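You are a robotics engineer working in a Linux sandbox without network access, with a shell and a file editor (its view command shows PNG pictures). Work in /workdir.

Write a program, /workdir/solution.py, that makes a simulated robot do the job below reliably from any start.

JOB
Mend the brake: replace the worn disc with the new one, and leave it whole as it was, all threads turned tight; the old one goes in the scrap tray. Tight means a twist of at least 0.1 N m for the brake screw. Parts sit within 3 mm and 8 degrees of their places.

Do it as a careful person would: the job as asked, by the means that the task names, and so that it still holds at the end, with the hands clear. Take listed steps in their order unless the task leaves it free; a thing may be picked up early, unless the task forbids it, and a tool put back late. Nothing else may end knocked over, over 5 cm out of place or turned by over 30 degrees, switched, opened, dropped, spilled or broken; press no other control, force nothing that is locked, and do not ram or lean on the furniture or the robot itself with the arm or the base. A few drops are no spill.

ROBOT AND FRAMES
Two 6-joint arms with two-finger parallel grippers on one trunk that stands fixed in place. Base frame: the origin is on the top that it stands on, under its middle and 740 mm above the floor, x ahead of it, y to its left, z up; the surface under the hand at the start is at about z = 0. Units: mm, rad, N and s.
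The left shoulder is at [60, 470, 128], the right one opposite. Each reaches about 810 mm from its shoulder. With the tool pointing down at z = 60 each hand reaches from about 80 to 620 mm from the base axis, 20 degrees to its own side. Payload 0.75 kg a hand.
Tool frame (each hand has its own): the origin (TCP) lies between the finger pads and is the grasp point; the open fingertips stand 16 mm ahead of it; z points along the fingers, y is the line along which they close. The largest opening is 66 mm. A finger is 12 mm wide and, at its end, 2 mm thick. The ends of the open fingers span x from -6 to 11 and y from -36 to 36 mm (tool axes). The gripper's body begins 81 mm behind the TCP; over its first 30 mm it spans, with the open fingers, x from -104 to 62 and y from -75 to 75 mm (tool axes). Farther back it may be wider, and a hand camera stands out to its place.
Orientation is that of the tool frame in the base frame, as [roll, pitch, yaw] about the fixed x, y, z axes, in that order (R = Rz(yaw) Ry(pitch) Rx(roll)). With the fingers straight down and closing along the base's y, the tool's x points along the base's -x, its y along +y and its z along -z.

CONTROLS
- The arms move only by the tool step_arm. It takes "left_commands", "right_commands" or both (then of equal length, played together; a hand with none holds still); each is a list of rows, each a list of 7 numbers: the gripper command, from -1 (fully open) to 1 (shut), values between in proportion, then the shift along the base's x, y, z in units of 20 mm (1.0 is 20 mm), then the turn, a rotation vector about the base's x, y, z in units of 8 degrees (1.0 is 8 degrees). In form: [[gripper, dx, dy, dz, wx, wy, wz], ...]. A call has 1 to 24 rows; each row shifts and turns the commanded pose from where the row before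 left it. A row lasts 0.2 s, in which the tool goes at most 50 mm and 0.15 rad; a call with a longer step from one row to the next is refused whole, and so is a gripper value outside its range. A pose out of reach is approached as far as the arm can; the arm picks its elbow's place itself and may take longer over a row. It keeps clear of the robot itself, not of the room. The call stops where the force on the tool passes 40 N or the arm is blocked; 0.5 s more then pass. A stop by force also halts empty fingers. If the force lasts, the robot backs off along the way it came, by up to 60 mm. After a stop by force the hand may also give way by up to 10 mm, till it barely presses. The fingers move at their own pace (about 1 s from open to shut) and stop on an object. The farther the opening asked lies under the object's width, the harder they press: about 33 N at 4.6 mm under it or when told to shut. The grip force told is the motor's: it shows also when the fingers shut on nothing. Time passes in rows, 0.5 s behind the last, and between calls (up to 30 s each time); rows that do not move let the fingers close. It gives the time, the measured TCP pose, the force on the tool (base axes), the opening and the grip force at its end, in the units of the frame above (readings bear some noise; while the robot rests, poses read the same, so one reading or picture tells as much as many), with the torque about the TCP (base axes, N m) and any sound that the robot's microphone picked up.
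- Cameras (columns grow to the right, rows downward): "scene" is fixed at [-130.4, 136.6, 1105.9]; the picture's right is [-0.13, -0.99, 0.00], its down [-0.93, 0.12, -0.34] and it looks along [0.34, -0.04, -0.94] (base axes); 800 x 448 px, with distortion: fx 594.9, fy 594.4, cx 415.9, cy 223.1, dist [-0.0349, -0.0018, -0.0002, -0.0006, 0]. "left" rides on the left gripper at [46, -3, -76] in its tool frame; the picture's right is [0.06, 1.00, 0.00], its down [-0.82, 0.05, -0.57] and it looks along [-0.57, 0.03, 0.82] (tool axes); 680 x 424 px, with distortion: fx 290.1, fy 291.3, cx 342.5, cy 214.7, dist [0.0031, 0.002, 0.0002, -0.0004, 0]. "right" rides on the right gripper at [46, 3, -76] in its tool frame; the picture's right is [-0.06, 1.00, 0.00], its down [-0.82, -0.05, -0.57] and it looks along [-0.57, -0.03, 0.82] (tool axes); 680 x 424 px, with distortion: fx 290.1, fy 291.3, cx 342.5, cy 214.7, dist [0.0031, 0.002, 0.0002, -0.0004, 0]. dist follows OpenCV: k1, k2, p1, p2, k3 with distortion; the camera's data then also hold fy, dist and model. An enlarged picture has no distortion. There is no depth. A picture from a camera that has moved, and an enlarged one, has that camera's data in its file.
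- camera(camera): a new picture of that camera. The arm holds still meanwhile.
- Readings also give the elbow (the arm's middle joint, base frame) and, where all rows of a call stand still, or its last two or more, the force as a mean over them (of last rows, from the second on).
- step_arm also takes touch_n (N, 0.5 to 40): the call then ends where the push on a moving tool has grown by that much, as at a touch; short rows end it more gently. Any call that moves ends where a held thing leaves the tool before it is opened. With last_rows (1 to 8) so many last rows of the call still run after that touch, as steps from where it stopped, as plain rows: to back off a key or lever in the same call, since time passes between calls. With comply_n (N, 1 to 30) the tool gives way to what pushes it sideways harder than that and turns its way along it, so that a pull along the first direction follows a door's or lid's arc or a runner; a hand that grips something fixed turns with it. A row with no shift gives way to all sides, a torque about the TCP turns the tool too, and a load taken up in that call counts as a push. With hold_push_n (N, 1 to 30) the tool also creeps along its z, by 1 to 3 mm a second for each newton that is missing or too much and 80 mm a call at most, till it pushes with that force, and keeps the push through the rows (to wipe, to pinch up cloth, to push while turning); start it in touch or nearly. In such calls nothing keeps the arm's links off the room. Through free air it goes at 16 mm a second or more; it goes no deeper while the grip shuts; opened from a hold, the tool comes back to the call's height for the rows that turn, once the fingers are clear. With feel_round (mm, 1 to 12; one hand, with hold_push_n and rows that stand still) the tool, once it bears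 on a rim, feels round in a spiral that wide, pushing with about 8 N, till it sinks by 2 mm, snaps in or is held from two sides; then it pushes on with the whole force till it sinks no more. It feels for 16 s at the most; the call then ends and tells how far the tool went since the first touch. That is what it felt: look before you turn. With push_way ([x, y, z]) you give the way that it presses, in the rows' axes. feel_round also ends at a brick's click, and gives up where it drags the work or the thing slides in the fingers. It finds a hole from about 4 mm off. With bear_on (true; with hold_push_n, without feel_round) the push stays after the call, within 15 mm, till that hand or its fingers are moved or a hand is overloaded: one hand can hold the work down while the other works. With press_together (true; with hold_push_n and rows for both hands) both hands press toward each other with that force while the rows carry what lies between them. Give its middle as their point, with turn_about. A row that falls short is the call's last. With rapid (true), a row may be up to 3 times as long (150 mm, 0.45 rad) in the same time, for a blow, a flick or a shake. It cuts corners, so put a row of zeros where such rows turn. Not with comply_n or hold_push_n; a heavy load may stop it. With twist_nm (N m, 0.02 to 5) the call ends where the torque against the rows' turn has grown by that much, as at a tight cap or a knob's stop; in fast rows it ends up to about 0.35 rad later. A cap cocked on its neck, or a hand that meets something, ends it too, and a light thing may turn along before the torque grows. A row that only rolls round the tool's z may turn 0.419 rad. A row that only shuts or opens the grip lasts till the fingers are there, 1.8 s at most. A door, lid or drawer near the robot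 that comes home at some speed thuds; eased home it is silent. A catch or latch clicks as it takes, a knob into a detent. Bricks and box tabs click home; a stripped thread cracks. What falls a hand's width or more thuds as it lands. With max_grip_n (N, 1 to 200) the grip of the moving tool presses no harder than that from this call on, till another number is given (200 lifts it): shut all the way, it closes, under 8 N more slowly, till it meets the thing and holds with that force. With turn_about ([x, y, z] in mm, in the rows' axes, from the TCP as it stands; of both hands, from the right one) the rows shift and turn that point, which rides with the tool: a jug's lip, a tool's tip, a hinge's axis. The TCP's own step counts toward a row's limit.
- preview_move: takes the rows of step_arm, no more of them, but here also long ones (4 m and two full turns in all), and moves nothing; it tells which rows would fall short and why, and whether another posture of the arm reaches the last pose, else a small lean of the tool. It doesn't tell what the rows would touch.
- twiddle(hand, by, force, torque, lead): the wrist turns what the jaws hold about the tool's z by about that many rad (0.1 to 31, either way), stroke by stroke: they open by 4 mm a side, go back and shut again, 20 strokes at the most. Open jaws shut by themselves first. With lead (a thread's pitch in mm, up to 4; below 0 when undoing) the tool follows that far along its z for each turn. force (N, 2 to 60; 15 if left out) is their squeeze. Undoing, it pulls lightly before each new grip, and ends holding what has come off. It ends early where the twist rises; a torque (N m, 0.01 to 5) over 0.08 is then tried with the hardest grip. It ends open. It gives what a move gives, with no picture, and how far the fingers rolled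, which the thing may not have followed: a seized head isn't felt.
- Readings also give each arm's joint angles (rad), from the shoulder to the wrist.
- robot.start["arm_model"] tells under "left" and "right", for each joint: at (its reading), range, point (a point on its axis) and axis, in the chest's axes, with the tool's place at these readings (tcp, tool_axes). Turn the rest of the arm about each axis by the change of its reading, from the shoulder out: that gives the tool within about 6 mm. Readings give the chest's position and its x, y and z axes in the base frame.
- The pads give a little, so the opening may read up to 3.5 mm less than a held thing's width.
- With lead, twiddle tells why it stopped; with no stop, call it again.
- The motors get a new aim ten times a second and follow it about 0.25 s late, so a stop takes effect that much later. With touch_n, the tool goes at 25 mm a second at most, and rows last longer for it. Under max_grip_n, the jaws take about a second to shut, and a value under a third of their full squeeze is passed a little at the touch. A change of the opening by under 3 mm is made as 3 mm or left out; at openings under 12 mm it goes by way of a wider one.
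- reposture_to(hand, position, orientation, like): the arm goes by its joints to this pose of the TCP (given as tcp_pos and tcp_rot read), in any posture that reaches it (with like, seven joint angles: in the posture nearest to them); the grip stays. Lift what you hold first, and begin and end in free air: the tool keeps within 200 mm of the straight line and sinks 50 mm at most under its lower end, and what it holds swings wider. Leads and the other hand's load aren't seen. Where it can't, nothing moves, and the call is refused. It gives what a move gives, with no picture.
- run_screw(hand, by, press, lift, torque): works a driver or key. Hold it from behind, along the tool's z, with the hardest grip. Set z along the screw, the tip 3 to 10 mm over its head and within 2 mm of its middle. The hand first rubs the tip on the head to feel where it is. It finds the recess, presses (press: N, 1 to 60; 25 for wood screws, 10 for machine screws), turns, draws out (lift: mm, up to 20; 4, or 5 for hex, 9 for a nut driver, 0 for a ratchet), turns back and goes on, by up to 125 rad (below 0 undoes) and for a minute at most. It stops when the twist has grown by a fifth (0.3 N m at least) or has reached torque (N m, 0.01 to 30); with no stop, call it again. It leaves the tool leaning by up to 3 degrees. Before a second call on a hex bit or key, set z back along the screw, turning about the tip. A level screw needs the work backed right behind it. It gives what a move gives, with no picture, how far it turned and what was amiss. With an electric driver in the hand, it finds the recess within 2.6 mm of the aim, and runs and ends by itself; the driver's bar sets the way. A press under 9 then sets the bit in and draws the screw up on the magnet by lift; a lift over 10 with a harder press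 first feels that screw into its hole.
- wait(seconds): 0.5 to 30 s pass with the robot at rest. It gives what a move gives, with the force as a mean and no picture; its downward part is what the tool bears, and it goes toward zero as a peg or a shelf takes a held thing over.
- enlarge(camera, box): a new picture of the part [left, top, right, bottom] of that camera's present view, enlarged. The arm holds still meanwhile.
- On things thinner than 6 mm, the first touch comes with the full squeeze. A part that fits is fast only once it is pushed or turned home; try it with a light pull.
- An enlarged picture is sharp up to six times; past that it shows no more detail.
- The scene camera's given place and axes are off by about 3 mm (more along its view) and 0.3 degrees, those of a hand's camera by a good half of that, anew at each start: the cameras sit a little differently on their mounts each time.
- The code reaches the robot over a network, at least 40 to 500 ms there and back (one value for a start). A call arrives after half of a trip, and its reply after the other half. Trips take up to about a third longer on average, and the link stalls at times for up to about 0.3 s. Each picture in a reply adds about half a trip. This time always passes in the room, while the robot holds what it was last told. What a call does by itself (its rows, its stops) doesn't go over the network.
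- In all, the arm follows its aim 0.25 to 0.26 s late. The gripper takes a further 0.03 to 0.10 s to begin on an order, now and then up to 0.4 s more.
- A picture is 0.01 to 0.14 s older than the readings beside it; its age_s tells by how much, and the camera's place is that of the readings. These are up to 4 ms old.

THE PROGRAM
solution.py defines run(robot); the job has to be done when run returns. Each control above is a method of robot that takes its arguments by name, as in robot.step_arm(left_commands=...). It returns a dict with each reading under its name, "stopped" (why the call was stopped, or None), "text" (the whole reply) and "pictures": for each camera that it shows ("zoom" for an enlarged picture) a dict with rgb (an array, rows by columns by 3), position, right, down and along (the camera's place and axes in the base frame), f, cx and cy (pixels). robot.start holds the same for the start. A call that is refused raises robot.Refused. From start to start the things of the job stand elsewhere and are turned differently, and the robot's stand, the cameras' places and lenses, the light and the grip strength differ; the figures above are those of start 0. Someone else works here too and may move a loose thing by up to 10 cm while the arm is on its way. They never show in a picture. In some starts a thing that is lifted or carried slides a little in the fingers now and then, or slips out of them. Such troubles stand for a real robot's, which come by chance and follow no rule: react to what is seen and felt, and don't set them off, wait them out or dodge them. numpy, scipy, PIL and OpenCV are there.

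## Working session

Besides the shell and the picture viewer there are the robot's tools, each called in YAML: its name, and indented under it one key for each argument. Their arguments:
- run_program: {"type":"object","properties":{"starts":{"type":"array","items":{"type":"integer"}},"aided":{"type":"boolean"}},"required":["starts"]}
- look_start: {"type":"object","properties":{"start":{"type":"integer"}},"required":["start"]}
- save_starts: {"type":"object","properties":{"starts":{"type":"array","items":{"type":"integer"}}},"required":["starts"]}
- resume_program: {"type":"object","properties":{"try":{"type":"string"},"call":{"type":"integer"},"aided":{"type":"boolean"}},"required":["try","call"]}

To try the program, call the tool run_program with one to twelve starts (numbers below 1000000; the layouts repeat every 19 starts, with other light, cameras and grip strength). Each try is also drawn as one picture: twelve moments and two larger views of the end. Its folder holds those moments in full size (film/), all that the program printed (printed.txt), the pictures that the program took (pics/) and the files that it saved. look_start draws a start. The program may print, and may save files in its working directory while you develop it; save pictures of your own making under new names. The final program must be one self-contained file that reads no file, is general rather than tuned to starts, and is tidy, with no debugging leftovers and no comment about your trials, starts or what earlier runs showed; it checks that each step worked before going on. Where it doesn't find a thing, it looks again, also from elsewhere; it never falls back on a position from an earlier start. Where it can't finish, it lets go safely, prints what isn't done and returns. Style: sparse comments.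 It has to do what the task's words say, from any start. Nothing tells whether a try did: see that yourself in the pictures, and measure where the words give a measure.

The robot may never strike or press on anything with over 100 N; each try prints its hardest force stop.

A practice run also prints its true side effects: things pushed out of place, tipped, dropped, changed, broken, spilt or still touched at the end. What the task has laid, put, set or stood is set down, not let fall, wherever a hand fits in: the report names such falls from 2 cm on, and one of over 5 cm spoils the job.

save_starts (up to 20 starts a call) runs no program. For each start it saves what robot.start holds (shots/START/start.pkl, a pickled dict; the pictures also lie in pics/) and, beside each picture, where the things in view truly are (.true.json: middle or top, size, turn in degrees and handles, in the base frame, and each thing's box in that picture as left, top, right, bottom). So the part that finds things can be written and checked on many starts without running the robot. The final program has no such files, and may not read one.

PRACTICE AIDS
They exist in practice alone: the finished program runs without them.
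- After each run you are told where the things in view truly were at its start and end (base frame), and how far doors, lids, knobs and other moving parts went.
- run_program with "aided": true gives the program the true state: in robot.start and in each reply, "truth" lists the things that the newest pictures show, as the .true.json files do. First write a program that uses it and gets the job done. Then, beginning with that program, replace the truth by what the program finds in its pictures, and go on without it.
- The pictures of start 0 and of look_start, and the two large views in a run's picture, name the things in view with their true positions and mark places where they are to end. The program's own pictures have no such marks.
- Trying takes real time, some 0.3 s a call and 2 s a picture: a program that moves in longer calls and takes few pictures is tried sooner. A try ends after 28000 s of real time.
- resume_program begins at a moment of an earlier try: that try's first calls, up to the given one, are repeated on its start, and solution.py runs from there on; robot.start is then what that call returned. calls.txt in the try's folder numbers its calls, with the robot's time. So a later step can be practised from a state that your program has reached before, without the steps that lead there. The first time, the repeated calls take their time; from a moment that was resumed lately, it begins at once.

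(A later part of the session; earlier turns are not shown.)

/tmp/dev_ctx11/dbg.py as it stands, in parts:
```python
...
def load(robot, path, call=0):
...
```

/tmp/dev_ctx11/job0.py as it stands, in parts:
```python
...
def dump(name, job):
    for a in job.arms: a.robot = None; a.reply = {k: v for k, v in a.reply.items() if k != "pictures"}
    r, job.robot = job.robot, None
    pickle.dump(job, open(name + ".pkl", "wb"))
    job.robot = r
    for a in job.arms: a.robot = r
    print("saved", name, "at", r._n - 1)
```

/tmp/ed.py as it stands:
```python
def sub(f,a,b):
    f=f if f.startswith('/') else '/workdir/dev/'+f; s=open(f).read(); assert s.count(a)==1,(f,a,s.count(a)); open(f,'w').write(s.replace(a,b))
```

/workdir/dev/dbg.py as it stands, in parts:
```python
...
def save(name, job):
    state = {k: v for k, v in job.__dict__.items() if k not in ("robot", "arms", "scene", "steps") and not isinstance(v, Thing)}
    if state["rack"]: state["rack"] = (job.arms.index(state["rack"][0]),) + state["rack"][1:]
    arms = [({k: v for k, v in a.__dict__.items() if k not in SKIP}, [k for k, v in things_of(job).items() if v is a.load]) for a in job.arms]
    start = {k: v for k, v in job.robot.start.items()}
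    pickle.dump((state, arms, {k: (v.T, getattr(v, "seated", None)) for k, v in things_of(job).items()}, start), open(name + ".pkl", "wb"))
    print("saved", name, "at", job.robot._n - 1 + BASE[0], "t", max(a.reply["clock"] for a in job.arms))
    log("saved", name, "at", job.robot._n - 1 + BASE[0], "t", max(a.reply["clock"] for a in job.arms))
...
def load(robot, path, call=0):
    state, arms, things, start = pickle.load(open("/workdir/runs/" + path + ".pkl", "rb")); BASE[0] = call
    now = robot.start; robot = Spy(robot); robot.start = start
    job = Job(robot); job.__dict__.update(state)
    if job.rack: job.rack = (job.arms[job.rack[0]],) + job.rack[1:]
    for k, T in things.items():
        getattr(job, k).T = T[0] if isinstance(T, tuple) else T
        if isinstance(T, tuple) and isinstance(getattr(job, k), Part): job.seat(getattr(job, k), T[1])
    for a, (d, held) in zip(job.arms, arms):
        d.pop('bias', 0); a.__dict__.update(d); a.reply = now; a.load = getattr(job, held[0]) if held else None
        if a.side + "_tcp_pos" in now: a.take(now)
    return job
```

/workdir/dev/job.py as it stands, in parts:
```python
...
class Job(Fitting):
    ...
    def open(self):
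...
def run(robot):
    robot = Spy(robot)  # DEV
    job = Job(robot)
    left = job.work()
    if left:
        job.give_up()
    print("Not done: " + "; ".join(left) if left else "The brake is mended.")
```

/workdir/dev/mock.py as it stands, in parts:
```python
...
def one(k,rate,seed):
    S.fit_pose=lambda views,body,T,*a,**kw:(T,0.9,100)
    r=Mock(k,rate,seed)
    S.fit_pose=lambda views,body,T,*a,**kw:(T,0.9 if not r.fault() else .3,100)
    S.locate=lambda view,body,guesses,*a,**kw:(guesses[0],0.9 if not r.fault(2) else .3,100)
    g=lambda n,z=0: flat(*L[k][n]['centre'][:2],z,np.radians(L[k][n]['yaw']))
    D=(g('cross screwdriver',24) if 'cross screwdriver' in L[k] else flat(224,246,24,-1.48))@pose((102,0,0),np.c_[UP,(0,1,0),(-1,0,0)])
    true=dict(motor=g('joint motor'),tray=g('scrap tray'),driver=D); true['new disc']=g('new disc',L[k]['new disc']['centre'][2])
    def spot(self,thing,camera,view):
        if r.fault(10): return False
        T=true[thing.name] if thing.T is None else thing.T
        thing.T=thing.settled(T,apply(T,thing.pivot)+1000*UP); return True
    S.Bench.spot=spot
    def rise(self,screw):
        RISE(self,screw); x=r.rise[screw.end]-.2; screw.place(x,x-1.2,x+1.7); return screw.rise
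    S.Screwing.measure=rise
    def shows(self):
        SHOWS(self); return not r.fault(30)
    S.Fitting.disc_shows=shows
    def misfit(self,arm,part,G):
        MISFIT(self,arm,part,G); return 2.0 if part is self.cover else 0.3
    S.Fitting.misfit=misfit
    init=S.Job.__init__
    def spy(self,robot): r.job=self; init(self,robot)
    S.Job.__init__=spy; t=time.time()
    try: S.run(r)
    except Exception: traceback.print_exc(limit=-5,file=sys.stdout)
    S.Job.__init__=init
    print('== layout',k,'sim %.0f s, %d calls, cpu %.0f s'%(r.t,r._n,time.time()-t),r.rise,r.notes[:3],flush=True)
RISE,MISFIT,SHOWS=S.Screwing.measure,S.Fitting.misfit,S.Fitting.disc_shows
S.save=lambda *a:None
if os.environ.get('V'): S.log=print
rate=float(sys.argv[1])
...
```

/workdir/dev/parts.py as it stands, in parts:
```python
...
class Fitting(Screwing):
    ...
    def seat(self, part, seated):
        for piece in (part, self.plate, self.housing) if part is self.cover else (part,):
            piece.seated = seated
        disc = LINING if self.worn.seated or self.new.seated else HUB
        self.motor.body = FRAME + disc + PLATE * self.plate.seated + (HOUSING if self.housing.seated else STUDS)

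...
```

```bash
cd /workdir; python -c "
import pickle
L=pickle.load(open('dev/layouts.pkl','rb'))
for k in range(19): print(k,{n:(tuple(int(x) for x in v['centre'][:2]),int(v['yaw'])) for n,v in L[k].items() if n in ('joint motor','cross screwdriver','new disc','scrap tray')})
"; for k in 0 4 7 8 10 13 14 16 18; do echo "== $k"; V=1 python dev/mock.py 0 $k | grep "^pick\|hover tip" | awk '/^pick/{print} /hover/{for(i=1;i<=NF;i++) if($i=="lean") l=$(i+1); else if($i=="screw") s=$(i+1); if(l>m[s]) m[s]=l} END{print m[1], m[-1]}' | tr '\n' ' '; echo; done
```

```text
0 {'joint motor': ((146, -77), -109), 'new disc': ((15, 154), -54), 'cross screwdriver': ((205, 261), -78), 'scrap tray': ((114, -255), -97)}
1 {'joint motor': ((253, -59), -100), 'new disc': ((9, 98), -153), 'scrap tray': ((133, -247), -110), 'cross screwdriver': ((205, 253), -78)}
2 {'joint motor': ((189, -62), -55), 'new disc': ((77, 192), -90), 'cross screwdriver': ((231, 270), -74), 'scrap tray': ((137, -269), -99)}
3 {'joint motor': ((163, 96), 98), 'new disc': ((177, -72), -47), 'scrap tray': ((113, 279), 111)}
4 {'joint motor': ((125, 18), -95), 'new disc': ((-32, 234), 162), 'cross screwdriver': ((103, 225), -102), 'scrap tray': ((12, -242), -110)}
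5 {'joint motor': ((165, -39), -108), 'new disc': ((17, 151), -48), 'cross screwdriver': ((153, 212), -82), 'scrap tray': ((48, -288), -90)}
6 {'joint motor': ((230, 48), 139), 'new disc': ((227, -175), -97), 'scrap tray': ((172, 226), 83), 'cross screwdriver': ((88, -208), 69)}
7 {'joint motor': ((144, 2), -140), 'new disc': ((39, 188), 161), 'cross screwdriver': ((181, 246), -81), 'scrap tray': ((61, -293), -82)}
8 {'joint motor': ((151, -54), -131), 'new disc': ((25, 151), 39), 'scrap tray': ((71, -281), -80), 'cross screwdriver': ((203, 186), -89)}
9 {'joint motor': ((171, -14), -129), 'new disc': ((82, 196), 149), 'scrap tray': ((132, -247), -94), 'cross screwdriver': ((224, 246), -85)}
10 {'joint motor': ((130, 51), 68), 'new disc': ((60, -206), 176), 'scrap tray': ((88, 235), 85)}
11 {'joint motor': ((240, -23), -45), 'new disc': ((97, 243), 160), 'cross screwdriver': ((232, 262), -81), 'scrap tray': ((112, -242), -67)}
12 {'joint motor': ((189, 84), 120), 'new disc': ((290, -132), -2), 'scrap tray': ((178, 250), 93), 'cross screwdriver': ((90, -238), 93)}
13 {'joint motor': ((144, -50), -112), 'new disc': ((92, 244), 177), 'cross screwdriver': ((217, 234), -93), 'scrap tray': ((114, -243), -78)}
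14 {'joint motor': ((143, 27), 100), 'new disc': ((267, -206), 119), 'scrap tray': ((141, 290), 113)}
15 {'joint motor': ((173, 19), 127), 'new disc': ((290, -154), -27), 'scrap tray': ((138, 289), 91), 'cross screwdriver': ((20, -239), 85)}
16 {'joint motor': ((153, -14), -76), 'new disc': ((14, 98), 151), 'cross screwdriver': ((217, 240), -82), 'scrap tray': ((120, -267), -111)}
17 {'joint motor': ((179, -75), -58), 'new disc': ((12, 89), -27), 'scrap tray': ((122, -278), -94), 'cross screwdriver': ((223, 231), -88)}
18 {'joint motor': ((112, 29), -92), 'new disc': ((265, 15), -145), 'cross screwdriver': ((213, 262), -81), 'scrap tray': ((120, -241), -92)}
== 0
pick left [0. 0.] 35.0 10.0 pick left [0. 0.] 35.0 10.0 3.4 2.6 
== 4
pick left [ 0. 10.] 34.131759111665346 10.0 pick left [ 0. 10.] 34.131759111665346 10.0 9.4 12.3 
== 7
pick left [0. 0.] 35.0 10.0 pick left [0. 0.] 35.0 10.0 10.4 4.2 
== 8
pick left [0. 0.] 35.0 10.0 pick left [0. 0.] 35.0 10.0 6.0 0.8 
== 10
pick left [0. 0.] 35.0 10.0 pick left [0. 0.] 35.0 10.0 14.3 11.5 
== 13
pick left [0. 0.] 35.0 10.0 pick left [0. 0.] 35.0 10.0 5.6 4.1 
== 14
pick left [0. 0.] 35.0 10.0 pick left [0. 0.] 35.0 10.0 12.1 5.4 
== 16
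pick left [0. 0.] 35.0 10.0 pick left [0. 0.] 35.0 10.0 1.5 7.2 
== 18
pick left [0. 0.] 35.0 10.0 pick left [0. 0.] 35.0 10.0 11.7 15.5 
```

```bash
cd /workdir; sed -i 's/else flat(224,246,24,-1.48))/else flat(70,-235,24,1.5))/' dev/mock.py; (python dev/mock.py 0.004 3 10 14 19 20 21 22 23 24 25 | grep -v '!!' > /tmp/m1.txt & python dev/mock.py 0.008 26 27 28 29 30 31 32 33 34 | grep -v '!!' > /tmp/m2.txt; wait); cat /tmp/m1.txt /tmp/m2.txt | cut -c1-200
```

```text
undoing the screws: the driver slipped out of the hand
undoing the screws: the driver is out of reach
undoing the screws: the driver is out of reach
undoing the screws: the driver is out of reach
Not done: undoing the screws; laying the driver down; taking the cover off; putting the worn disc in the scrap tray; fitting the new disc; putting the cover back; tightening the screws; putting the dr
== layout 3 sim 202 s, 118 calls, cpu 2 s {1: np.float64(3.6893955719681855), -1: 0.0} []
laying the driver down: force
fitting the new disc: the new disc can't be put aside
fitting the new disc: the new disc can't be put aside
fitting the new disc: the new disc can't be put aside
fitting the new disc: the new disc can't be put aside
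Not done: fitting the new disc; putting the cover back; tightening the screws; putting the driver back
== layout 10 sim 572 s, 327 calls, cpu 6 s {1: np.float64(4.0), -1: np.float64(4.0)} []
fitting the new disc: the new disc is not where it was
putting the cover back: the cover was missed
The brake is mended.
== layout 14 sim 1037 s, 661 calls, cpu 10 s {1: np.float64(0.0), -1: np.float64(0.0)} []
laying the driver down: the new disc was missed
The brake is mended.
== layout 0 sim 1117 s, 712 calls, cpu 10 s {1: np.float64(0.0), -1: np.float64(0.0)} []
taking the cover off: the cover was missed
tightening the screws: the driver slipped out of the hand
The brake is mended.
== layout 1 sim 1164 s, 734 calls, cpu 11 s {1: np.float64(0.0), -1: np.float64(0.0)} []
undoing the screws: the driver slipped out of the hand
laying the driver down: a place is out of reach
laying the driver down: a place is out of reach
laying the driver down: a place is out of reach
laying the driver down: a place is out of reach
Not done: laying the driver down; taking the cover off; putting the worn disc in the scrap tray; fitting the new disc; putting the cover back; tightening the screws; putting the driver back
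== layout 2 sim 504 s, 288 calls, cpu 5 s {1: np.float64(4.0), -1: np.float64(4.0)} []
putting the driver back: the driver was missed
The brake is mended.
== layout 3 sim 1033 s, 651 calls, cpu 11 s {1: np.float64(0.0), -1: np.float64(0.0)} []
putting the cover back: force
putting the cover back: the housing can't be put aside
putting the cover back: the housing can't be put aside
putting the cover back: the housing can't be put aside
Not done: putting the cover back; tightening the screws; putting the driver back
== layout 4 sim 731 s, 452 calls, cpu 9 s {1: np.float64(4.0), -1: np.float64(4.0)} []
The brake is mended.
== layout 5 sim 1101 s, 680 calls, cpu 9 s {1: np.float64(0.0), -1: np.float64(0.0)} []
The brake is mended.
== layout 6 sim 1061 s, 659 calls, cpu 8 s {1: np.float64(0.0), -1: np.float64(0.0)} []
undoing the screws: the driver was missed
fitting the new disc: the new disc is not where it was
The brake is mended.
== layout 7 sim 1116 s, 694 calls, cpu 11 s {1: np.float64(0.0), -1: np.float64(0.0)} []
undoing the screws: force
fitting the new disc: the new disc was missed
tightening the screws: the driver slipped out of the hand
The brake is mended.
== layout 8 sim 1253 s, 776 calls, cpu 12 s {1: np.float64(0.0), -1: np.float64(0.0)} []
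undoing the screws: force
The brake is mended.
== layout 9 sim 990 s, 637 calls, cpu 8 s {1: np.float64(0.0), -1: np.float64(0.0)} []
undoing the screws: the driver slipped out of the hand
undoing the screws: the driver is out of reach
undoing the screws: the driver is out of reach
undoing the screws: the driver is out of reach
Not done: undoing the screws; laying the driver down; taking the cover off; putting the worn disc in the scrap tray; fitting the new disc; putting the cover back; tightening the screws; putting the dr
== layout 10 sim 166 s, 92 calls, cpu 2 s {1: np.float64(1.4744644712116481), -1: 0.0} []
tightening the screws: the driver slipped out of the hand
putting the driver back: a place is out of reach
putting the driver back: a place is out of reach
putting the driver back: a place is out of reach
putting the driver back: a place is out of reach
Not done: putting the driver back
== layout 11 sim 1158 s, 735 calls, cpu 10 s {1: np.float64(0.0), -1: np.float64(0.0)} []
undoing the screws: the driver slipped out of the hand
undoing the screws: the driver is out of reach
undoing the screws: the driver is out of reach
undoing the screws: the driver is out of reach
Not done: undoing the screws; laying the driver down; taking the cover off; putting the worn disc in the scrap tray; fitting the new disc; putting the cover back; tightening the screws; putting the dr
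== layout 12 sim 144 s, 82 calls, cpu 1 s {1: np.float64(0.7391960072120508), -1: 0.0} []
putting the driver back: force
The brake is mended.
== layout 13 sim 1001 s, 640 calls, cpu 9 s {1: np.float64(0.0), -1: np.float64(0.0)} []
tightening the screws: force
The brake is mended.
== layout 14 sim 1104 s, 683 calls, cpu 11 s {1: np.float64(0.0), -1: np.float64(0.0)} []
The brake is mended.
== layout 15 sim 991 s, 632 calls, cpu 9 s {1: np.float64(0.0), -1: np.float64(0.0)} []
```

```bash
cd /workdir
cp solution.py /tmp/sol_064.py
```

```text
(no output)
```

run_program:
  starts: [38,39,41,42,43,45,46,48,52,54,55,56]
  aided: true

```text
start 38: the program crashed; ended at 34 s after 20 calls; force stops 0; side effects: none; picture: runs/064_start38/film.png
truly, at the start (base frame, mm): joint motor middle [146.0, -77.0, 52.0], turned -109.0 degrees; new disc middle [15.0, 154.0, 13.0], turned -54.0 degrees; pressure plate middle [146.0, -77.0, 88.0], turned -109.0 degrees; green magnet housing middle [146.0, -77.0, 102.0], turned -109.0 degrees; brake screw middle [135.0, -109.0, 96.0], turned -109.0 degrees; worn disc middle [146.0, -77.0, 80.0], turned -109.0 degrees; scrap tray top [114.0, -254.0, 4.0], turned -97.0 degrees; scrap tray middle [114.0, -254.0, 15.0], turned -97.0 degrees; cross screwdriver middle [205.0, 261.0, 24.0], turned -78.0 degrees
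truly, at the end (base frame, mm): joint motor middle [146.0, -77.0, 52.0], turned -109.0 degrees; new disc middle [15.0, 154.0, 13.0], turned -54.0 degrees; pressure plate middle [146.0, -77.0, 88.0], turned -109.0 degrees; green magnet housing middle [146.0, -77.0, 102.0], turned -109.0 degrees; brake screw middle [135.0, -109.0, 96.0], turned -109.0 degrees; worn disc middle [146.0, -77.0, 80.0], turned -109.0 degrees; scrap tray top [114.0, -254.0, 4.0], turned -97.0 degrees; cross screwdriver middle [205.0, 261.0, 24.0], turned -78.0 degrees; repair board middle [126.0, 245.0, 9.0], turned -78.0 degrees; green hose plug middle [106.0, 692.0, 16.0], turned 0.0 degrees; scrap tray middle [114.0, -254.0, 15.0], turned -97.0 degrees; blue hose plug middle [65.0, 692.0, 16.0], turned 0.0 degrees
Traceback (most recent call last):
  File "solution.py", line 1883, in run
    left = job.work()
  File "solution.py", line 1841, in work
    save("step%d" % at, self)  # DEV
    ~~~~^^^^^^^^^^^^^^^^^^^^^
  File "solution.py", line 963, in save
    pickle.dump((state, arms, {k: (v.T, getattr(v, "seated", None)) for k, v in things_of(job).items()}, start), open(name + ".pkl", "wb"))
    ~~~~~~~~~~~^^^^^^^^^^^^^^^^^^^^^^^^^^^^^^^^^^^^^^^^^^^^^^^^^^^^^^^^^^^^^^^^^^^^^^^^^^^^^^^^^^^^^^^^^^^^^^^^^^^^^^^^^^^^^^^^^^^^^^^^^^^^
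_pickle.PicklingError: Can't pickle <class '<run_path>.Part'>: import of module '<run_path>' failed

start 39: the program crashed; ended at 83 s after 40 calls; force stops 0; side effects: none; picture: runs/064_start39/film.png
truly, at the start (base frame, mm): joint motor middle [253.0, -59.0, 52.0], turned -100.0 degrees; new disc middle [9.0, 98.0, 10.0], turned -153.0 degrees; pressure plate middle [253.0, -59.0, 88.0], turned -100.0 degrees; green magnet housing middle [253.0, -59.0, 102.0], turned -100.0 degrees; brake screw middle [259.0, -26.0, 96.0], turned -100.0 degrees; brake screw middle [248.0, -93.0, 96.0], turned -100.0 degrees; worn disc middle [253.0, -59.0, 80.0], turned -100.0 degrees; brake leaflet middle [470.0, 19.0, 133.0], turned -83.0 degrees; cross screwdriver middle [205.0, 253.0, 24.0], turned -78.0 degrees; scrap tray middle [133.0, -247.0, 15.0], turned -110.0 degrees; repair board middle [127.0, 236.0, 9.0], turned -78.0 degrees
truly, at the end (base frame, mm): joint motor middle [253.0, -59.0, 52.0], turned -100.0 degrees; new disc middle [9.0, 98.0, 10.0], turned -153.0 degrees; pressure plate middle [253.0, -59.0, 88.0], turned -100.0 degrees; green magnet housing middle [253.0, -59.0, 102.0], turned -100.0 degrees; brake screw middle [259.0, -26.0, 96.0], turned -100.0 degrees; brake screw middle [248.0, -93.0, 96.0], turned -100.0 degrees; worn disc middle [253.0, -59.0, 80.0], turned -100.0 degrees; scrap tray top [133.0, -247.0, 4.0], turned -110.0 degrees; cross screwdriver middle [205.0, 253.0, 24.0], turned -78.0 degrees; repair board middle [127.0, 236.0, 9.0], turned -78.0 degrees; brake leaflet middle [470.0, 19.0, 133.0], turned -83.0 degrees; scrap tray middle [133.0, -247.0, 15.0], turned -110.0 degrees
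Traceback (most recent call last):
  File "solution.py", line 1883, in run
    left = job.work()
  File "solution.py", line 1841, in work
    save("step%d" % at, self)  # DEV
    ~~~~^^^^^^^^^^^^^^^^^^^^^
  File "solution.py", line 963, in save
    pickle.dump((state, arms, {k: (v.T, getattr(v, "seated", None)) for k, v in things_of(job).items()}, start), open(name + ".pkl", "wb"))
    ~~~~~~~~~~~^^^^^^^^^^^^^^^^^^^^^^^^^^^^^^^^^^^^^^^^^^^^^^^^^^^^^^^^^^^^^^^^^^^^^^^^^^^^^^^^^^^^^^^^^^^^^^^^^^^^^^^^^^^^^^^^^^^^^^^^^^^^
_pickle.PicklingError: Can't pickle <class '<run_path>.Part'>: import of module '<run_path>' failed

start 41: the program crashed; ended at 32 s after 20 calls; force stops 0; side effects: none; picture: runs/064_start41/film.png
truly, at the start (base frame, mm): joint motor middle [163.0, 96.0, 52.0], turned 98.0 degrees; new disc middle [177.0, -72.0, 12.0], turned -47.0 degrees; pressure plate middle [163.0, 96.0, 88.0], turned 98.0 degrees; green magnet housing middle [163.0, 96.0, 102.0], turned 98.0 degrees; scrap tray top [113.0, 279.0, 4.0], turned 111.0 degrees; green hose plug middle [144.0, -642.0, 16.0], turned 180.0 degrees; red hose plug middle [103.0, -642.0, 16.0], turned 180.0 degrees; scrap tray middle [113.0, 279.0, 15.0], turned 111.0 degrees
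truly, at the end (base frame, mm): joint motor middle [163.0, 96.0, 52.0], turned 98.0 degrees; new disc middle [177.0, -72.0, 12.0], turned -47.0 degrees; pressure plate middle [163.0, 96.0, 88.0], turned 98.0 degrees; green magnet housing middle [163.0, 96.0, 102.0], turned 98.0 degrees; brake screw middle [158.0, 130.0, 96.0], turned 98.0 degrees; scrap tray top [113.0, 279.0, 4.0], turned 111.0 degrees; yellow hose plug middle [226.0, -642.0, 16.0], turned 180.0 degrees; green hose plug middle [144.0, -642.0, 16.0], turned 180.0 degrees; scrap tray middle [113.0, 279.0, 15.0], turned 111.0 degrees; red hose plug middle [103.0, -642.0, 16.0], turned 180.0 degrees
Traceback (most recent call last):
  File "solution.py", line 1883, in run
    left = job.work()
  File "solution.py", line 1841, in work
    save("step%d" % at, self)  # DEV
    ~~~~^^^^^^^^^^^^^^^^^^^^^
  File "solution.py", line 963, in save
    pickle.dump((state, arms, {k: (v.T, getattr(v, "seated", None)) for k, v in things_of(job).items()}, start), open(name + ".pkl", "wb"))
    ~~~~~~~~~~~^^^^^^^^^^^^^^^^^^^^^^^^^^^^^^^^^^^^^^^^^^^^^^^^^^^^^^^^^^^^^^^^^^^^^^^^^^^^^^^^^^^^^^^^^^^^^^^^^^^^^^^^^^^^^^^^^^^^^^^^^^^^
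_pickle.PicklingError: Can't pickle <class '<run_path>.Part'>: import of module '<run_path>' failed

start 42: the program crashed; ended at 54 s after 27 calls; force stops 0; side effects: none; picture: runs/064_start42/film.png
truly, at the start (base frame, mm): joint motor middle [125.0, 18.0, 52.0], turned -95.0 degrees; new disc middle [-32.0, 234.0, 13.0], turned 162.0 degrees; pressure plate middle [125.0, 18.0, 88.0], turned -95.0 degrees; green magnet housing middle [125.0, 18.0, 102.0], turned -95.0 degrees; brake screw middle [122.0, -16.0, 96.0], turned -95.0 degrees; worn disc middle [125.0, 18.0, 80.0], turned -95.0 degrees; scrap tray top [12.0, -242.0, 4.0], turned -110.0 degrees; brake leaflet middle [379.0, 23.0, 133.0], turned -94.0 degrees; cross screwdriver middle [103.0, 225.0, 24.0], turned -102.0 degrees; scrap tray middle [12.0, -242.0, 15.0], turned -110.0 degrees; repair board middle [25.0, 242.0, 9.0], turned -102.0 degrees
truly, at the end (base frame, mm): joint motor middle [125.0, 18.0, 52.0], turned -95.0 degrees; new disc middle [-32.0, 234.0, 13.0], turned 162.0 degrees; pressure plate middle [125.0, 18.0, 88.0], turned -95.0 degrees; green magnet housing middle [125.0, 18.0, 102.0], turned -95.0 degrees; brake screw middle [122.0, -16.0, 96.0], turned -95.0 degrees; worn disc middle [125.0, 18.0, 80.0], turned -95.0 degrees; scrap tray top [12.0, -242.0, 4.0], turned -110.0 degrees; brake leaflet middle [379.0, 23.0, 133.0], turned -94.0 degrees; cross screwdriver middle [103.0, 225.0, 24.0], turned -102.0 degrees; repair board middle [25.0, 242.0, 9.0], turned -102.0 degrees
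Traceback (most recent call last):
  File "solution.py", line 1883, in run
    left = job.work()
  File "solution.py", line 1841, in work
    save("step%d" % at, self)  # DEV
    ~~~~^^^^^^^^^^^^^^^^^^^^^
  File "solution.py", line 963, in save
    pickle.dump((state, arms, {k: (v.T, getattr(v, "seated", None)) for k, v in things_of(job).items()}, start), open(name + ".pkl", "wb"))
    ~~~~~~~~~~~^^^^^^^^^^^^^^^^^^^^^^^^^^^^^^^^^^^^^^^^^^^^^^^^^^^^^^^^^^^^^^^^^^^^^^^^^^^^^^^^^^^^^^^^^^^^^^^^^^^^^^^^^^^^^^^^^^^^^^^^^^^^
_pickle.PicklingError: Can't pickle <class '<run_path>.Part'>: import of module '<run_path>' failed

start 43: the program crashed; ended at 36 s after 20 calls; force stops 0; side effects: none; picture: runs/064_start43/film.png
truly, at the start (base frame, mm): joint motor middle [165.0, -39.0, 52.0], turned -108.0 degrees; new disc middle [17.0, 151.0, 13.0], turned -48.0 degrees; pressure plate middle [165.0, -39.0, 88.0], turned -108.0 degrees; green magnet housing middle [165.0, -39.0, 102.0], turned -108.0 degrees; scrap tray top [48.0, -288.0, 4.0], turned -90.0 degrees; brake leaflet middle [383.0, -84.0, 133.0], turned -83.0 degrees; cross screwdriver middle [153.0, 212.0, 24.0], turned -82.0 degrees; red hose plug middle [97.0, 642.0, 16.0], turned 0.0 degrees; scrap tray middle [48.0, -288.0, 15.0], turned -90.0 degrees; hose chart middle [417.0, 870.0, 133.0], turned -90.0 degrees; green hose plug middle [56.0, 642.0, 16.0], turned 0.0 degrees
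truly, at the end (base frame, mm): joint motor middle [165.0, -39.0, 52.0], turned -108.0 degrees; new disc middle [17.0, 151.0, 13.0], turned -48.0 degrees; pressure plate middle [165.0, -39.0, 88.0], turned -108.0 degrees; green magnet housing middle [165.0, -39.0, 102.0], turned -108.0 degrees; scrap tray top [48.0, -288.0, 4.0], turned -90.0 degrees; cross screwdriver middle [153.0, 212.0, 24.0], turned -82.0 degrees; green hose plug middle [56.0, 642.0, 16.0], turned 0.0 degrees; scrap tray middle [48.0, -288.0, 15.0], turned -90.0 degrees; blue hose plug middle [15.0, 642.0, 16.0], turned 0.0 degrees
Traceback (most recent call last):
  File "solution.py", line 1883, in run
    left = job.work()
  File "solution.py", line 1841, in work
    save("step%d" % at, self)  # DEV
    ~~~~^^^^^^^^^^^^^^^^^^^^^
  File "solution.py", line 963, in save
    pickle.dump((state, arms, {k: (v.T, getattr(v, "seated", None)) for k, v in things_of(job).items()}, start), open(name + ".pkl", "wb"))
    ~~~~~~~~~~~^^^^^^^^^^^^^^^^^^^^^^^^^^^^^^^^^^^^^^^^^^^^^^^^^^^^^^^^^^^^^^^^^^^^^^^^^^^^^^^^^^^^^^^^^^^^^^^^^^^^^^^^^^^^^^^^^^^^^^^^^^^^
_pickle.PicklingError: Can't pickle <class '<run_path>.Part'>: import of module '<run_path>' failed

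start 45: the program crashed; ended at 35 s after 20 calls; force stops 0; side effects: none; picture: runs/064_start45/film.png
truly, at the start (base frame, mm): joint motor middle [144.0, 2.0, 52.0], turned -140.0 degrees; new disc middle [39.0, 188.0, 13.0], turned 161.0 degrees; pressure plate middle [144.0, 2.0, 88.0], turned -140.0 degrees; green magnet housing middle [144.0, 2.0, 102.0], turned -140.0 degrees; brake screw middle [170.0, 24.0, 96.0], turned -140.0 degrees; brake screw middle [118.0, -19.0, 96.0], turned -140.0 degrees; scrap tray top [61.0, -293.0, 4.0], turned -82.0 degrees; cross screwdriver middle [181.0, 246.0, 24.0], turned -81.0 degrees; brake leaflet middle [398.0, -69.0, 133.0], turned -94.0 degrees; hose chart middle [417.0, 870.0, 133.0], turned -90.0 degrees; repair board middle [102.0, 233.0, 9.0], turned -81.0 degrees; scrap tray middle [61.0, -293.0, 15.0], turned -82.0 degrees
truly, at the end (base frame, mm): joint motor middle [144.0, 2.0, 52.0], turned -140.0 degrees; new disc middle [39.0, 188.0, 13.0], turned 161.0 degrees; pressure plate middle [144.0, 2.0, 88.0], turned -140.0 degrees; green magnet housing middle [144.0, 2.0, 102.0], turned -140.0 degrees; brake screw middle [170.0, 24.0, 96.0], turned -140.0 degrees; brake screw middle [118.0, -19.0, 96.0], turned -140.0 degrees; scrap tray top [61.0, -293.0, 4.0], turned -82.0 degrees; cross screwdriver middle [181.0, 246.0, 24.0], turned -81.0 degrees; scrap tray middle [61.0, -293.0, 15.0], turned -82.0 degrees; repair board middle [102.0, 233.0, 9.0], turned -81.0 degrees
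Traceback (most recent call last):
  File "solution.py", line 1883, in run
    left = job.work()
  File "solution.py", line 1841, in work
    save("step%d" % at, self)  # DEV
    ~~~~^^^^^^^^^^^^^^^^^^^^^
  File "solution.py", line 963, in save
    pickle.dump((state, arms, {k: (v.T, getattr(v, "seated", None)) for k, v in things_of(job).items()}, start), open(name + ".pkl", "wb"))
    ~~~~~~~~~~~^^^^^^^^^^^^^^^^^^^^^^^^^^^^^^^^^^^^^^^^^^^^^^^^^^^^^^^^^^^^^^^^^^^^^^^^^^^^^^^^^^^^^^^^^^^^^^^^^^^^^^^^^^^^^^^^^^^^^^^^^^^^
_pickle.PicklingError: Can't pickle <class '<run_path>.Part'>: import of module '<run_path>' failed

start 46: the program crashed; ended at 35 s after 20 calls; force stops 0; side effects: none; picture: runs/064_start46/film.png
truly, at the start (base frame, mm): joint motor middle [151.0, -54.0, 52.0], turned -131.0 degrees; new disc middle [25.0, 151.0, 13.0], turned 39.0 degrees; pressure plate middle [151.0, -54.0, 88.0], turned -131.0 degrees; green magnet housing middle [151.0, -54.0, 102.0], turned -131.0 degrees; brake screw middle [174.0, -28.0, 96.0], turned -131.0 degrees; brake screw middle [129.0, -80.0, 96.0], turned -131.0 degrees; scrap tray top [71.0, -281.0, 4.0], turned -80.0 degrees; cross screwdriver middle [203.0, 186.0, 24.0], turned -89.0 degrees; brake leaflet middle [439.0, -62.0, 133.0], turned -92.0 degrees; scrap tray middle [71.0, -281.0, 15.0], turned -80.0 degrees; hose chart middle [417.0, 870.0, 133.0], turned -90.0 degrees; repair board middle [123.0, 184.0, 9.0], turned -89.0 degrees
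truly, at the end (base frame, mm): joint motor middle [151.0, -54.0, 52.0], turned -131.0 degrees; new disc middle [25.0, 151.0, 13.0], turned 39.0 degrees; pressure plate middle [151.0, -54.0, 88.0], turned -131.0 degrees; green magnet housing middle [151.0, -54.0, 102.0], turned -131.0 degrees; brake screw middle [174.0, -28.0, 96.0], turned -131.0 degrees; brake screw middle [129.0, -80.0, 96.0], turned -131.0 degrees; scrap tray top [71.0, -281.0, 4.0], turned -80.0 degrees; cross screwdriver middle [203.0, 186.0, 24.0], turned -89.0 degrees; scrap tray middle [71.0, -281.0, 15.0], turned -80.0 degrees; repair board middle [123.0, 184.0, 9.0], turned -89.0 degrees
Traceback (most recent call last):
  File "solution.py", line 1883, in run
    left = job.work()
  File "solution.py", line 1841, in work
    save("step%d" % at, self)  # DEV
    ~~~~^^^^^^^^^^^^^^^^^^^^^
  File "solution.py", line 963, in save
    pickle.dump((state, arms, {k: (v.T, getattr(v, "seated", None)) for k, v in things_of(job).items()}, start), open(name + ".pkl", "wb"))
    ~~~~~~~~~~~^^^^^^^^^^^^^^^^^^^^^^^^^^^^^^^^^^^^^^^^^^^^^^^^^^^^^^^^^^^^^^^^^^^^^^^^^^^^^^^^^^^^^^^^^^^^^^^^^^^^^^^^^^^^^^^^^^^^^^^^^^^^
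_pickle.PicklingError: Can't pickle <class '<run_path>.Part'>: import of module '<run_path>' failed

start 48: the program crashed; ended at 34 s after 20 calls; force stops 0; side effects: none; picture: runs/064_start48/film.png
truly, at the start (base frame, mm): joint motor middle [130.0, 51.0, 52.0], turned 68.0 degrees; new disc middle [60.0, -206.0, 13.0], turned 176.0 degrees; pressure plate middle [130.0, 51.0, 88.0], turned 68.0 degrees; green magnet housing middle [130.0, 51.0, 102.0], turned 68.0 degrees; brake screw middle [117.0, 19.0, 96.0], turned 68.0 degrees; brake screw middle [143.0, 82.0, 96.0], turned 68.0 degrees; scrap tray top [88.0, 235.0, 4.0], turned 85.0 degrees; scrap tray middle [88.0, 235.0, 15.0], turned 85.0 degrees
truly, at the end (base frame, mm): joint motor middle [130.0, 51.0, 52.0], turned 68.0 degrees; new disc middle [60.0, -206.0, 13.0], turned 176.0 degrees; pressure plate middle [130.0, 51.0, 88.0], turned 68.0 degrees; green magnet housing middle [130.0, 51.0, 102.0], turned 68.0 degrees; brake screw middle [117.0, 19.0, 96.0], turned 68.0 degrees; brake screw middle [143.0, 82.0, 96.0], turned 68.0 degrees; scrap tray top [88.0, 235.0, 4.0], turned 85.0 degrees; yellow hose plug middle [176.0, -692.0, 16.0], turned 180.0 degrees; scrap tray middle [88.0, 235.0, 15.0], turned 85.0 degrees
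Traceback (most recent call last):
  File "solution.py", line 1883, in run
    left = job.work()
  File "solution.py", line 1841, in work
    save("step%d" % at, self)  # DEV
    ~~~~^^^^^^^^^^^^^^^^^^^^^
  File "solution.py", line 963, in save
    pickle.dump((state, arms, {k: (v.T, getattr(v, "seated", None)) for k, v in things_of(job).items()}, start), open(name + ".pkl", "wb"))
    ~~~~~~~~~~~^^^^^^^^^^^^^^^^^^^^^^^^^^^^^^^^^^^^^^^^^^^^^^^^^^^^^^^^^^^^^^^^^^^^^^^^^^^^^^^^^^^^^^^^^^^^^^^^^^^^^^^^^^^^^^^^^^^^^^^^^^^^
_pickle.PicklingError: Can't pickle <class '<run_path>.Part'>: import of module '<run_path>' failed

start 52: the program crashed; ended at 37 s after 20 calls; force stops 0; side effects: none; picture: runs/064_start52/film.png
truly, at the start (base frame, mm): joint motor middle [143.0, 27.0, 52.0], turned 100.0 degrees; new disc middle [267.0, -206.0, 4.0], turned 119.0 degrees; pressure plate middle [143.0, 27.0, 88.0], turned 100.0 degrees; green magnet housing middle [143.0, 27.0, 102.0], turned 100.0 degrees; brake screw middle [149.0, -7.0, 96.0], turned 100.0 degrees; brake screw middle [137.0, 60.0, 96.0], turned 100.0 degrees; worn disc middle [143.0, 27.0, 80.0], turned 100.0 degrees; scrap tray top [141.0, 290.0, 4.0], turned 113.0 degrees; yellow hose plug middle [226.0, -642.0, 16.0], turned 180.0 degrees; blue hose plug middle [185.0, -642.0, 16.0], turned 180.0 degrees; green hose plug middle [144.0, -642.0, 16.0], turned 180.0 degrees; scrap tray middle [141.0, 290.0, 15.0], turned 113.0 degrees; red hose plug middle [103.0, -642.0, 16.0], turned 180.0 degrees; repair board middle [85.0, -229.0, 9.0], turned 92.0 degrees
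truly, at the end (base frame, mm): joint motor middle [143.0, 27.0, 52.0], turned 100.0 degrees; new disc middle [267.0, -206.0, 4.0], turned 119.0 degrees; pressure plate middle [143.0, 27.0, 88.0], turned 100.0 degrees; green magnet housing middle [143.0, 27.0, 102.0], turned 100.0 degrees; brake screw middle [149.0, -7.0, 96.0], turned 100.0 degrees; brake screw middle [137.0, 60.0, 96.0], turned 100.0 degrees; worn disc middle [143.0, 27.0, 80.0], turned 100.0 degrees; scrap tray top [141.0, 290.0, 4.0], turned 113.0 degrees; yellow hose plug middle [226.0, -642.0, 16.0], turned 180.0 degrees; blue hose plug middle [185.0, -642.0, 16.0], turned 180.0 degrees; green hose plug middle [144.0, -642.0, 16.0], turned 180.0 degrees; scrap tray middle [141.0, 290.0, 15.0], turned 113.0 degrees; red hose plug middle [103.0, -642.0, 16.0], turned 180.0 degrees; repair board middle [85.0, -229.0, 9.0], turned 92.0 degrees
Traceback (most recent call last):
  File "solution.py", line 1883, in run
    left = job.work()
  File "solution.py", line 1841, in work
    save("step%d" % at, self)  # DEV
    ~~~~^^^^^^^^^^^^^^^^^^^^^
  File "solution.py", line 963, in save
    pickle.dump((state, arms, {k: (v.T, getattr(v, "seated", None)) for k, v in things_of(job).items()}, start), open(name + ".pkl", "wb"))
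    ~~~~~~~~~~~^^^^^^^^^^^^^^^^^^^^^^^^^^^^^^^^^^^^^^^^^^^^^^^^^^^^^^^^^^^^^^^^^^^^^^^^^^^^^^^^^^^^^^^^^^^^^^^^^^^^^^^^^^^^^^^^^^^^^^^^^^^^
_pickle.PicklingError: Can't pickle <class '<run_path>.Part'>: import of module '<run_path>' failed

start 54: the program crashed; ended at 37 s after 20 calls; force stops 0; side effects: none; picture: runs/064_start54/film.png
truly, at the start (base frame, mm): joint motor middle [153.0, -14.0, 52.0], turned -76.0 degrees; new disc middle [14.0, 98.0, 10.0], turned 151.0 degrees; pressure plate middle [153.0, -14.0, 88.0], turned -76.0 degrees; green magnet housing middle [153.0, -14.0, 102.0], turned -76.0 degrees; brake screw middle [145.0, 19.0, 96.0], turned -76.0 degrees; brake screw middle [161.0, -47.0, 96.0], turned -76.0 degrees; scrap tray top [120.0, -267.0, 4.0], turned -111.0 degrees; brake leaflet middle [466.0, 21.0, 133.0], turned -95.0 degrees; cross screwdriver middle [217.0, 240.0, 24.0], turned -82.0 degrees; repair board middle [138.0, 228.0, 9.0], turned -82.0 degrees; scrap tray middle [120.0, -267.0, 15.0], turned -111.0 degrees
truly, at the end (base frame, mm): joint motor middle [153.0, -14.0, 52.0], turned -76.0 degrees; new disc middle [14.0, 98.0, 10.0], turned 151.0 degrees; pressure plate middle [153.0, -14.0, 88.0], turned -76.0 degrees; green magnet housing middle [153.0, -14.0, 102.0], turned -76.0 degrees; brake screw middle [145.0, 19.0, 96.0], turned -76.0 degrees; brake screw middle [161.0, -47.0, 96.0], turned -76.0 degrees; scrap tray top [120.0, -267.0, 4.0], turned -111.0 degrees; cross screwdriver middle [217.0, 240.0, 24.0], turned -82.0 degrees; repair board middle [138.0, 228.0, 9.0], turned -82.0 degrees; scrap tray middle [120.0, -267.0, 15.0], turned -111.0 degrees
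Traceback (most recent call last):
  File "solution.py", line 1883, in run
    left = job.work()
  File "solution.py", line 1841, in work
    save("step%d" % at, self)  # DEV
    ~~~~^^^^^^^^^^^^^^^^^^^^^
  File "solution.py", line 963, in save
    pickle.dump((state, arms, {k: (v.T, getattr(v, "seated", None)) for k, v in things_of(job).items()}, start), open(name + ".pkl", "wb"))
    ~~~~~~~~~~~^^^^^^^^^^^^^^^^^^^^^^^^^^^^^^^^^^^^^^^^^^^^^^^^^^^^^^^^^^^^^^^^^^^^^^^^^^^^^^^^^^^^^^^^^^^^^^^^^^^^^^^^^^^^^^^^^^^^^^^^^^^^
_pickle.PicklingError: Can't pickle <class '<run_path>.Part'>: import of module '<run_path>' failed

start 55: the program crashed; ended at 31 s after 20 calls; force stops 0; side effects: none; picture: runs/064_start55/film.png
truly, at the start (base frame, mm): joint motor middle [179.0, -75.0, 52.0], turned -59.0 degrees; new disc middle [12.0, 89.0, 9.0], turned -27.0 degrees; pressure plate middle [179.0, -75.0, 88.0], turned -59.0 degrees; green magnet housing middle [179.0, -75.0, 102.0], turned -59.0 degrees; scrap tray top [122.0, -278.0, 4.0], turned -94.0 degrees; scrap tray middle [122.0, -278.0, 15.0], turned -94.0 degrees; cross screwdriver middle [223.0, 231.0, 24.0], turned -88.0 degrees; red hose plug middle [147.0, 692.0, 16.0], turned 0.0 degrees; brake leaflet middle [429.0, -27.0, 133.0], turned -95.0 degrees; repair board middle [143.0, 228.0, 9.0], turned -88.0 degrees; green hose plug middle [106.0, 692.0, 16.0], turned 0.0 degrees
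truly, at the end (base frame, mm): joint motor middle [179.0, -75.0, 52.0], turned -59.0 degrees; new disc middle [12.0, 89.0, 9.0], turned -27.0 degrees; pressure plate middle [179.0, -75.0, 88.0], turned -59.0 degrees; green magnet housing middle [179.0, -75.0, 102.0], turned -59.0 degrees; scrap tray top [122.0, -278.0, 4.0], turned -94.0 degrees; cross screwdriver middle [223.0, 231.0, 24.0], turned -88.0 degrees; scrap tray middle [122.0, -278.0, 15.0], turned -94.0 degrees; repair board middle [143.0, 228.0, 9.0], turned -88.0 degrees; red hose plug middle [147.0, 692.0, 16.0], turned 0.0 degrees; green hose plug middle [106.0, 692.0, 16.0], turned 0.0 degrees
Traceback (most recent call last):
  File "solution.py", line 1883, in run
    left = job.work()
  File "solution.py", line 1841, in work
    save("step%d" % at, self)  # DEV
    ~~~~^^^^^^^^^^^^^^^^^^^^^
  File "solution.py", line 963, in save
    pickle.dump((state, arms, {k: (v.T, getattr(v, "seated", None)) for k, v in things_of(job).items()}, start), open(name + ".pkl", "wb"))
    ~~~~~~~~~~~^^^^^^^^^^^^^^^^^^^^^^^^^^^^^^^^^^^^^^^^^^^^^^^^^^^^^^^^^^^^^^^^^^^^^^^^^^^^^^^^^^^^^^^^^^^^^^^^^^^^^^^^^^^^^^^^^^^^^^^^^^^^
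_pickle.PicklingError: Can't pickle <class '<run_path>.Part'>: import of module '<run_path>' failed

start 56: the program crashed; ended at 36 s after 20 calls; force stops 0; side effects: none; picture: runs/064_start56/film.png
truly, at the start (base frame, mm): joint motor middle [112.0, 29.0, 52.0], turned -92.0 degrees; new disc middle [265.0, 15.0, 4.0], turned -145.0 degrees; pressure plate middle [112.0, 29.0, 88.0], turned -92.0 degrees; green magnet housing middle [112.0, 29.0, 102.0], turned -92.0 degrees; brake screw middle [113.0, 63.0, 96.0], turned -92.0 degrees; brake screw middle [111.0, -5.0, 96.0], turned -92.0 degrees; scrap tray top [120.0, -241.0, 4.0], turned -92.0 degrees; brake leaflet middle [450.0, -12.0, 133.0], turned -101.0 degrees; cross screwdriver middle [213.0, 262.0, 24.0], turned -81.0 degrees; scrap tray middle [120.0, -241.0, 15.0], turned -92.0 degrees; repair board middle [134.0, 250.0, 9.0], turned -81.0 degrees
truly, at the end (base frame, mm): joint motor middle [112.0, 29.0, 52.0], turned -92.0 degrees; new disc middle [265.0, 15.0, 4.0], turned -145.0 degrees; pressure plate middle [112.0, 29.0, 88.0], turned -92.0 degrees; green magnet housing middle [112.0, 29.0, 102.0], turned -92.0 degrees; brake screw middle [113.0, 63.0, 96.0], turned -92.0 degrees; brake screw middle [111.0, -5.0, 96.0], turned -92.0 degrees; scrap tray top [120.0, -241.0, 4.0], turned -92.0 degrees; cross screwdriver middle [213.0, 262.0, 24.0], turned -81.0 degrees; repair board middle [134.0, 250.0, 9.0], turned -81.0 degrees; scrap tray middle [120.0, -241.0, 15.0], turned -92.0 degrees
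Traceback (most recent call last):
  File "solution.py", line 1883, in run
    left = job.work()
  File "solution.py", line 1841, in work
    save("step%d" % at, self)  # DEV
    ~~~~^^^^^^^^^^^^^^^^^^^^^
  File "solution.py", line 963, in save
    pickle.dump((state, arms, {k: (v.T, getattr(v, "seated", None)) for k, v in things_of(job).items()}, start), open(name + ".pkl", "wb"))
    ~~~~~~~~~~~^^^^^^^^^^^^^^^^^^^^^^^^^^^^^^^^^^^^^^^^^^^^^^^^^^^^^^^^^^^^^^^^^^^^^^^^^^^^^^^^^^^^^^^^^^^^^^^^^^^^^^^^^^^^^^^^^^^^^^^^^^^^
_pickle.PicklingError: Can't pickle <class '<run_path>.Part'>: import of module '<run_path>' failed
```

```bash
cd /workdir; cat > /tmp/e3.py <<'EOF'
import sys; sys.path.insert(0,'/tmp')
from ed import sub
sub('dbg.py','''    if state["rack"]: state["rack"] = (job.arms''','''    state["layers"] = [p.name for p in job.layers]; state["screws"] = [dict(s.__dict__) for s in job.screws]
    if state["rack"]: state["rack"] = (job.arms''')
sub('dbg.py','''    job = Job(robot); job.__dict__.update(state)
''','''    job = Job(robot)
    job.layers[:] = [getattr(job, n) for n in state.pop("layers", ["cover"])]
    for s, d in zip(job.screws, state.pop("screws", [])): s.__dict__.update(d)
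    job.__dict__.update(state)
''')
sub('dbg.py','''        if isinstance(T, tuple) and isinstance(getattr(job, k), Part): job.seat(getattr(job, k), T[1])
''','''        getattr(job, k).seated = T[1]
    job.seat(job.worn, job.worn.seated)
''')
sub('mock.py',"S.save=lambda *a:None\n","""class P(pickle.Pickler):
    def reducer_override(self,o):
        assert getattr(type(o),'__module__','')!='solution',o
        return NotImplemented
S.pickle=type('x',(),dict(dump=staticmethod(lambda o,f:P(f).dump(o))))
""")
EOF
python /tmp/e3.py && ./mk.sh "" bench.py screws.py parts.py job.py && python dev/mock.py 0 5 | grep -v '!!' | tail -4; cp solution.py /tmp/sol_065.py
```

```text
saved step8 at 634 t 1008.2
saved step9 at 663 t 1059.5
The brake is mended.
== layout 5 sim 1060 s, 664 calls, cpu 8 s {1: np.float64(0.0), -1: np.float64(0.0)} []
```

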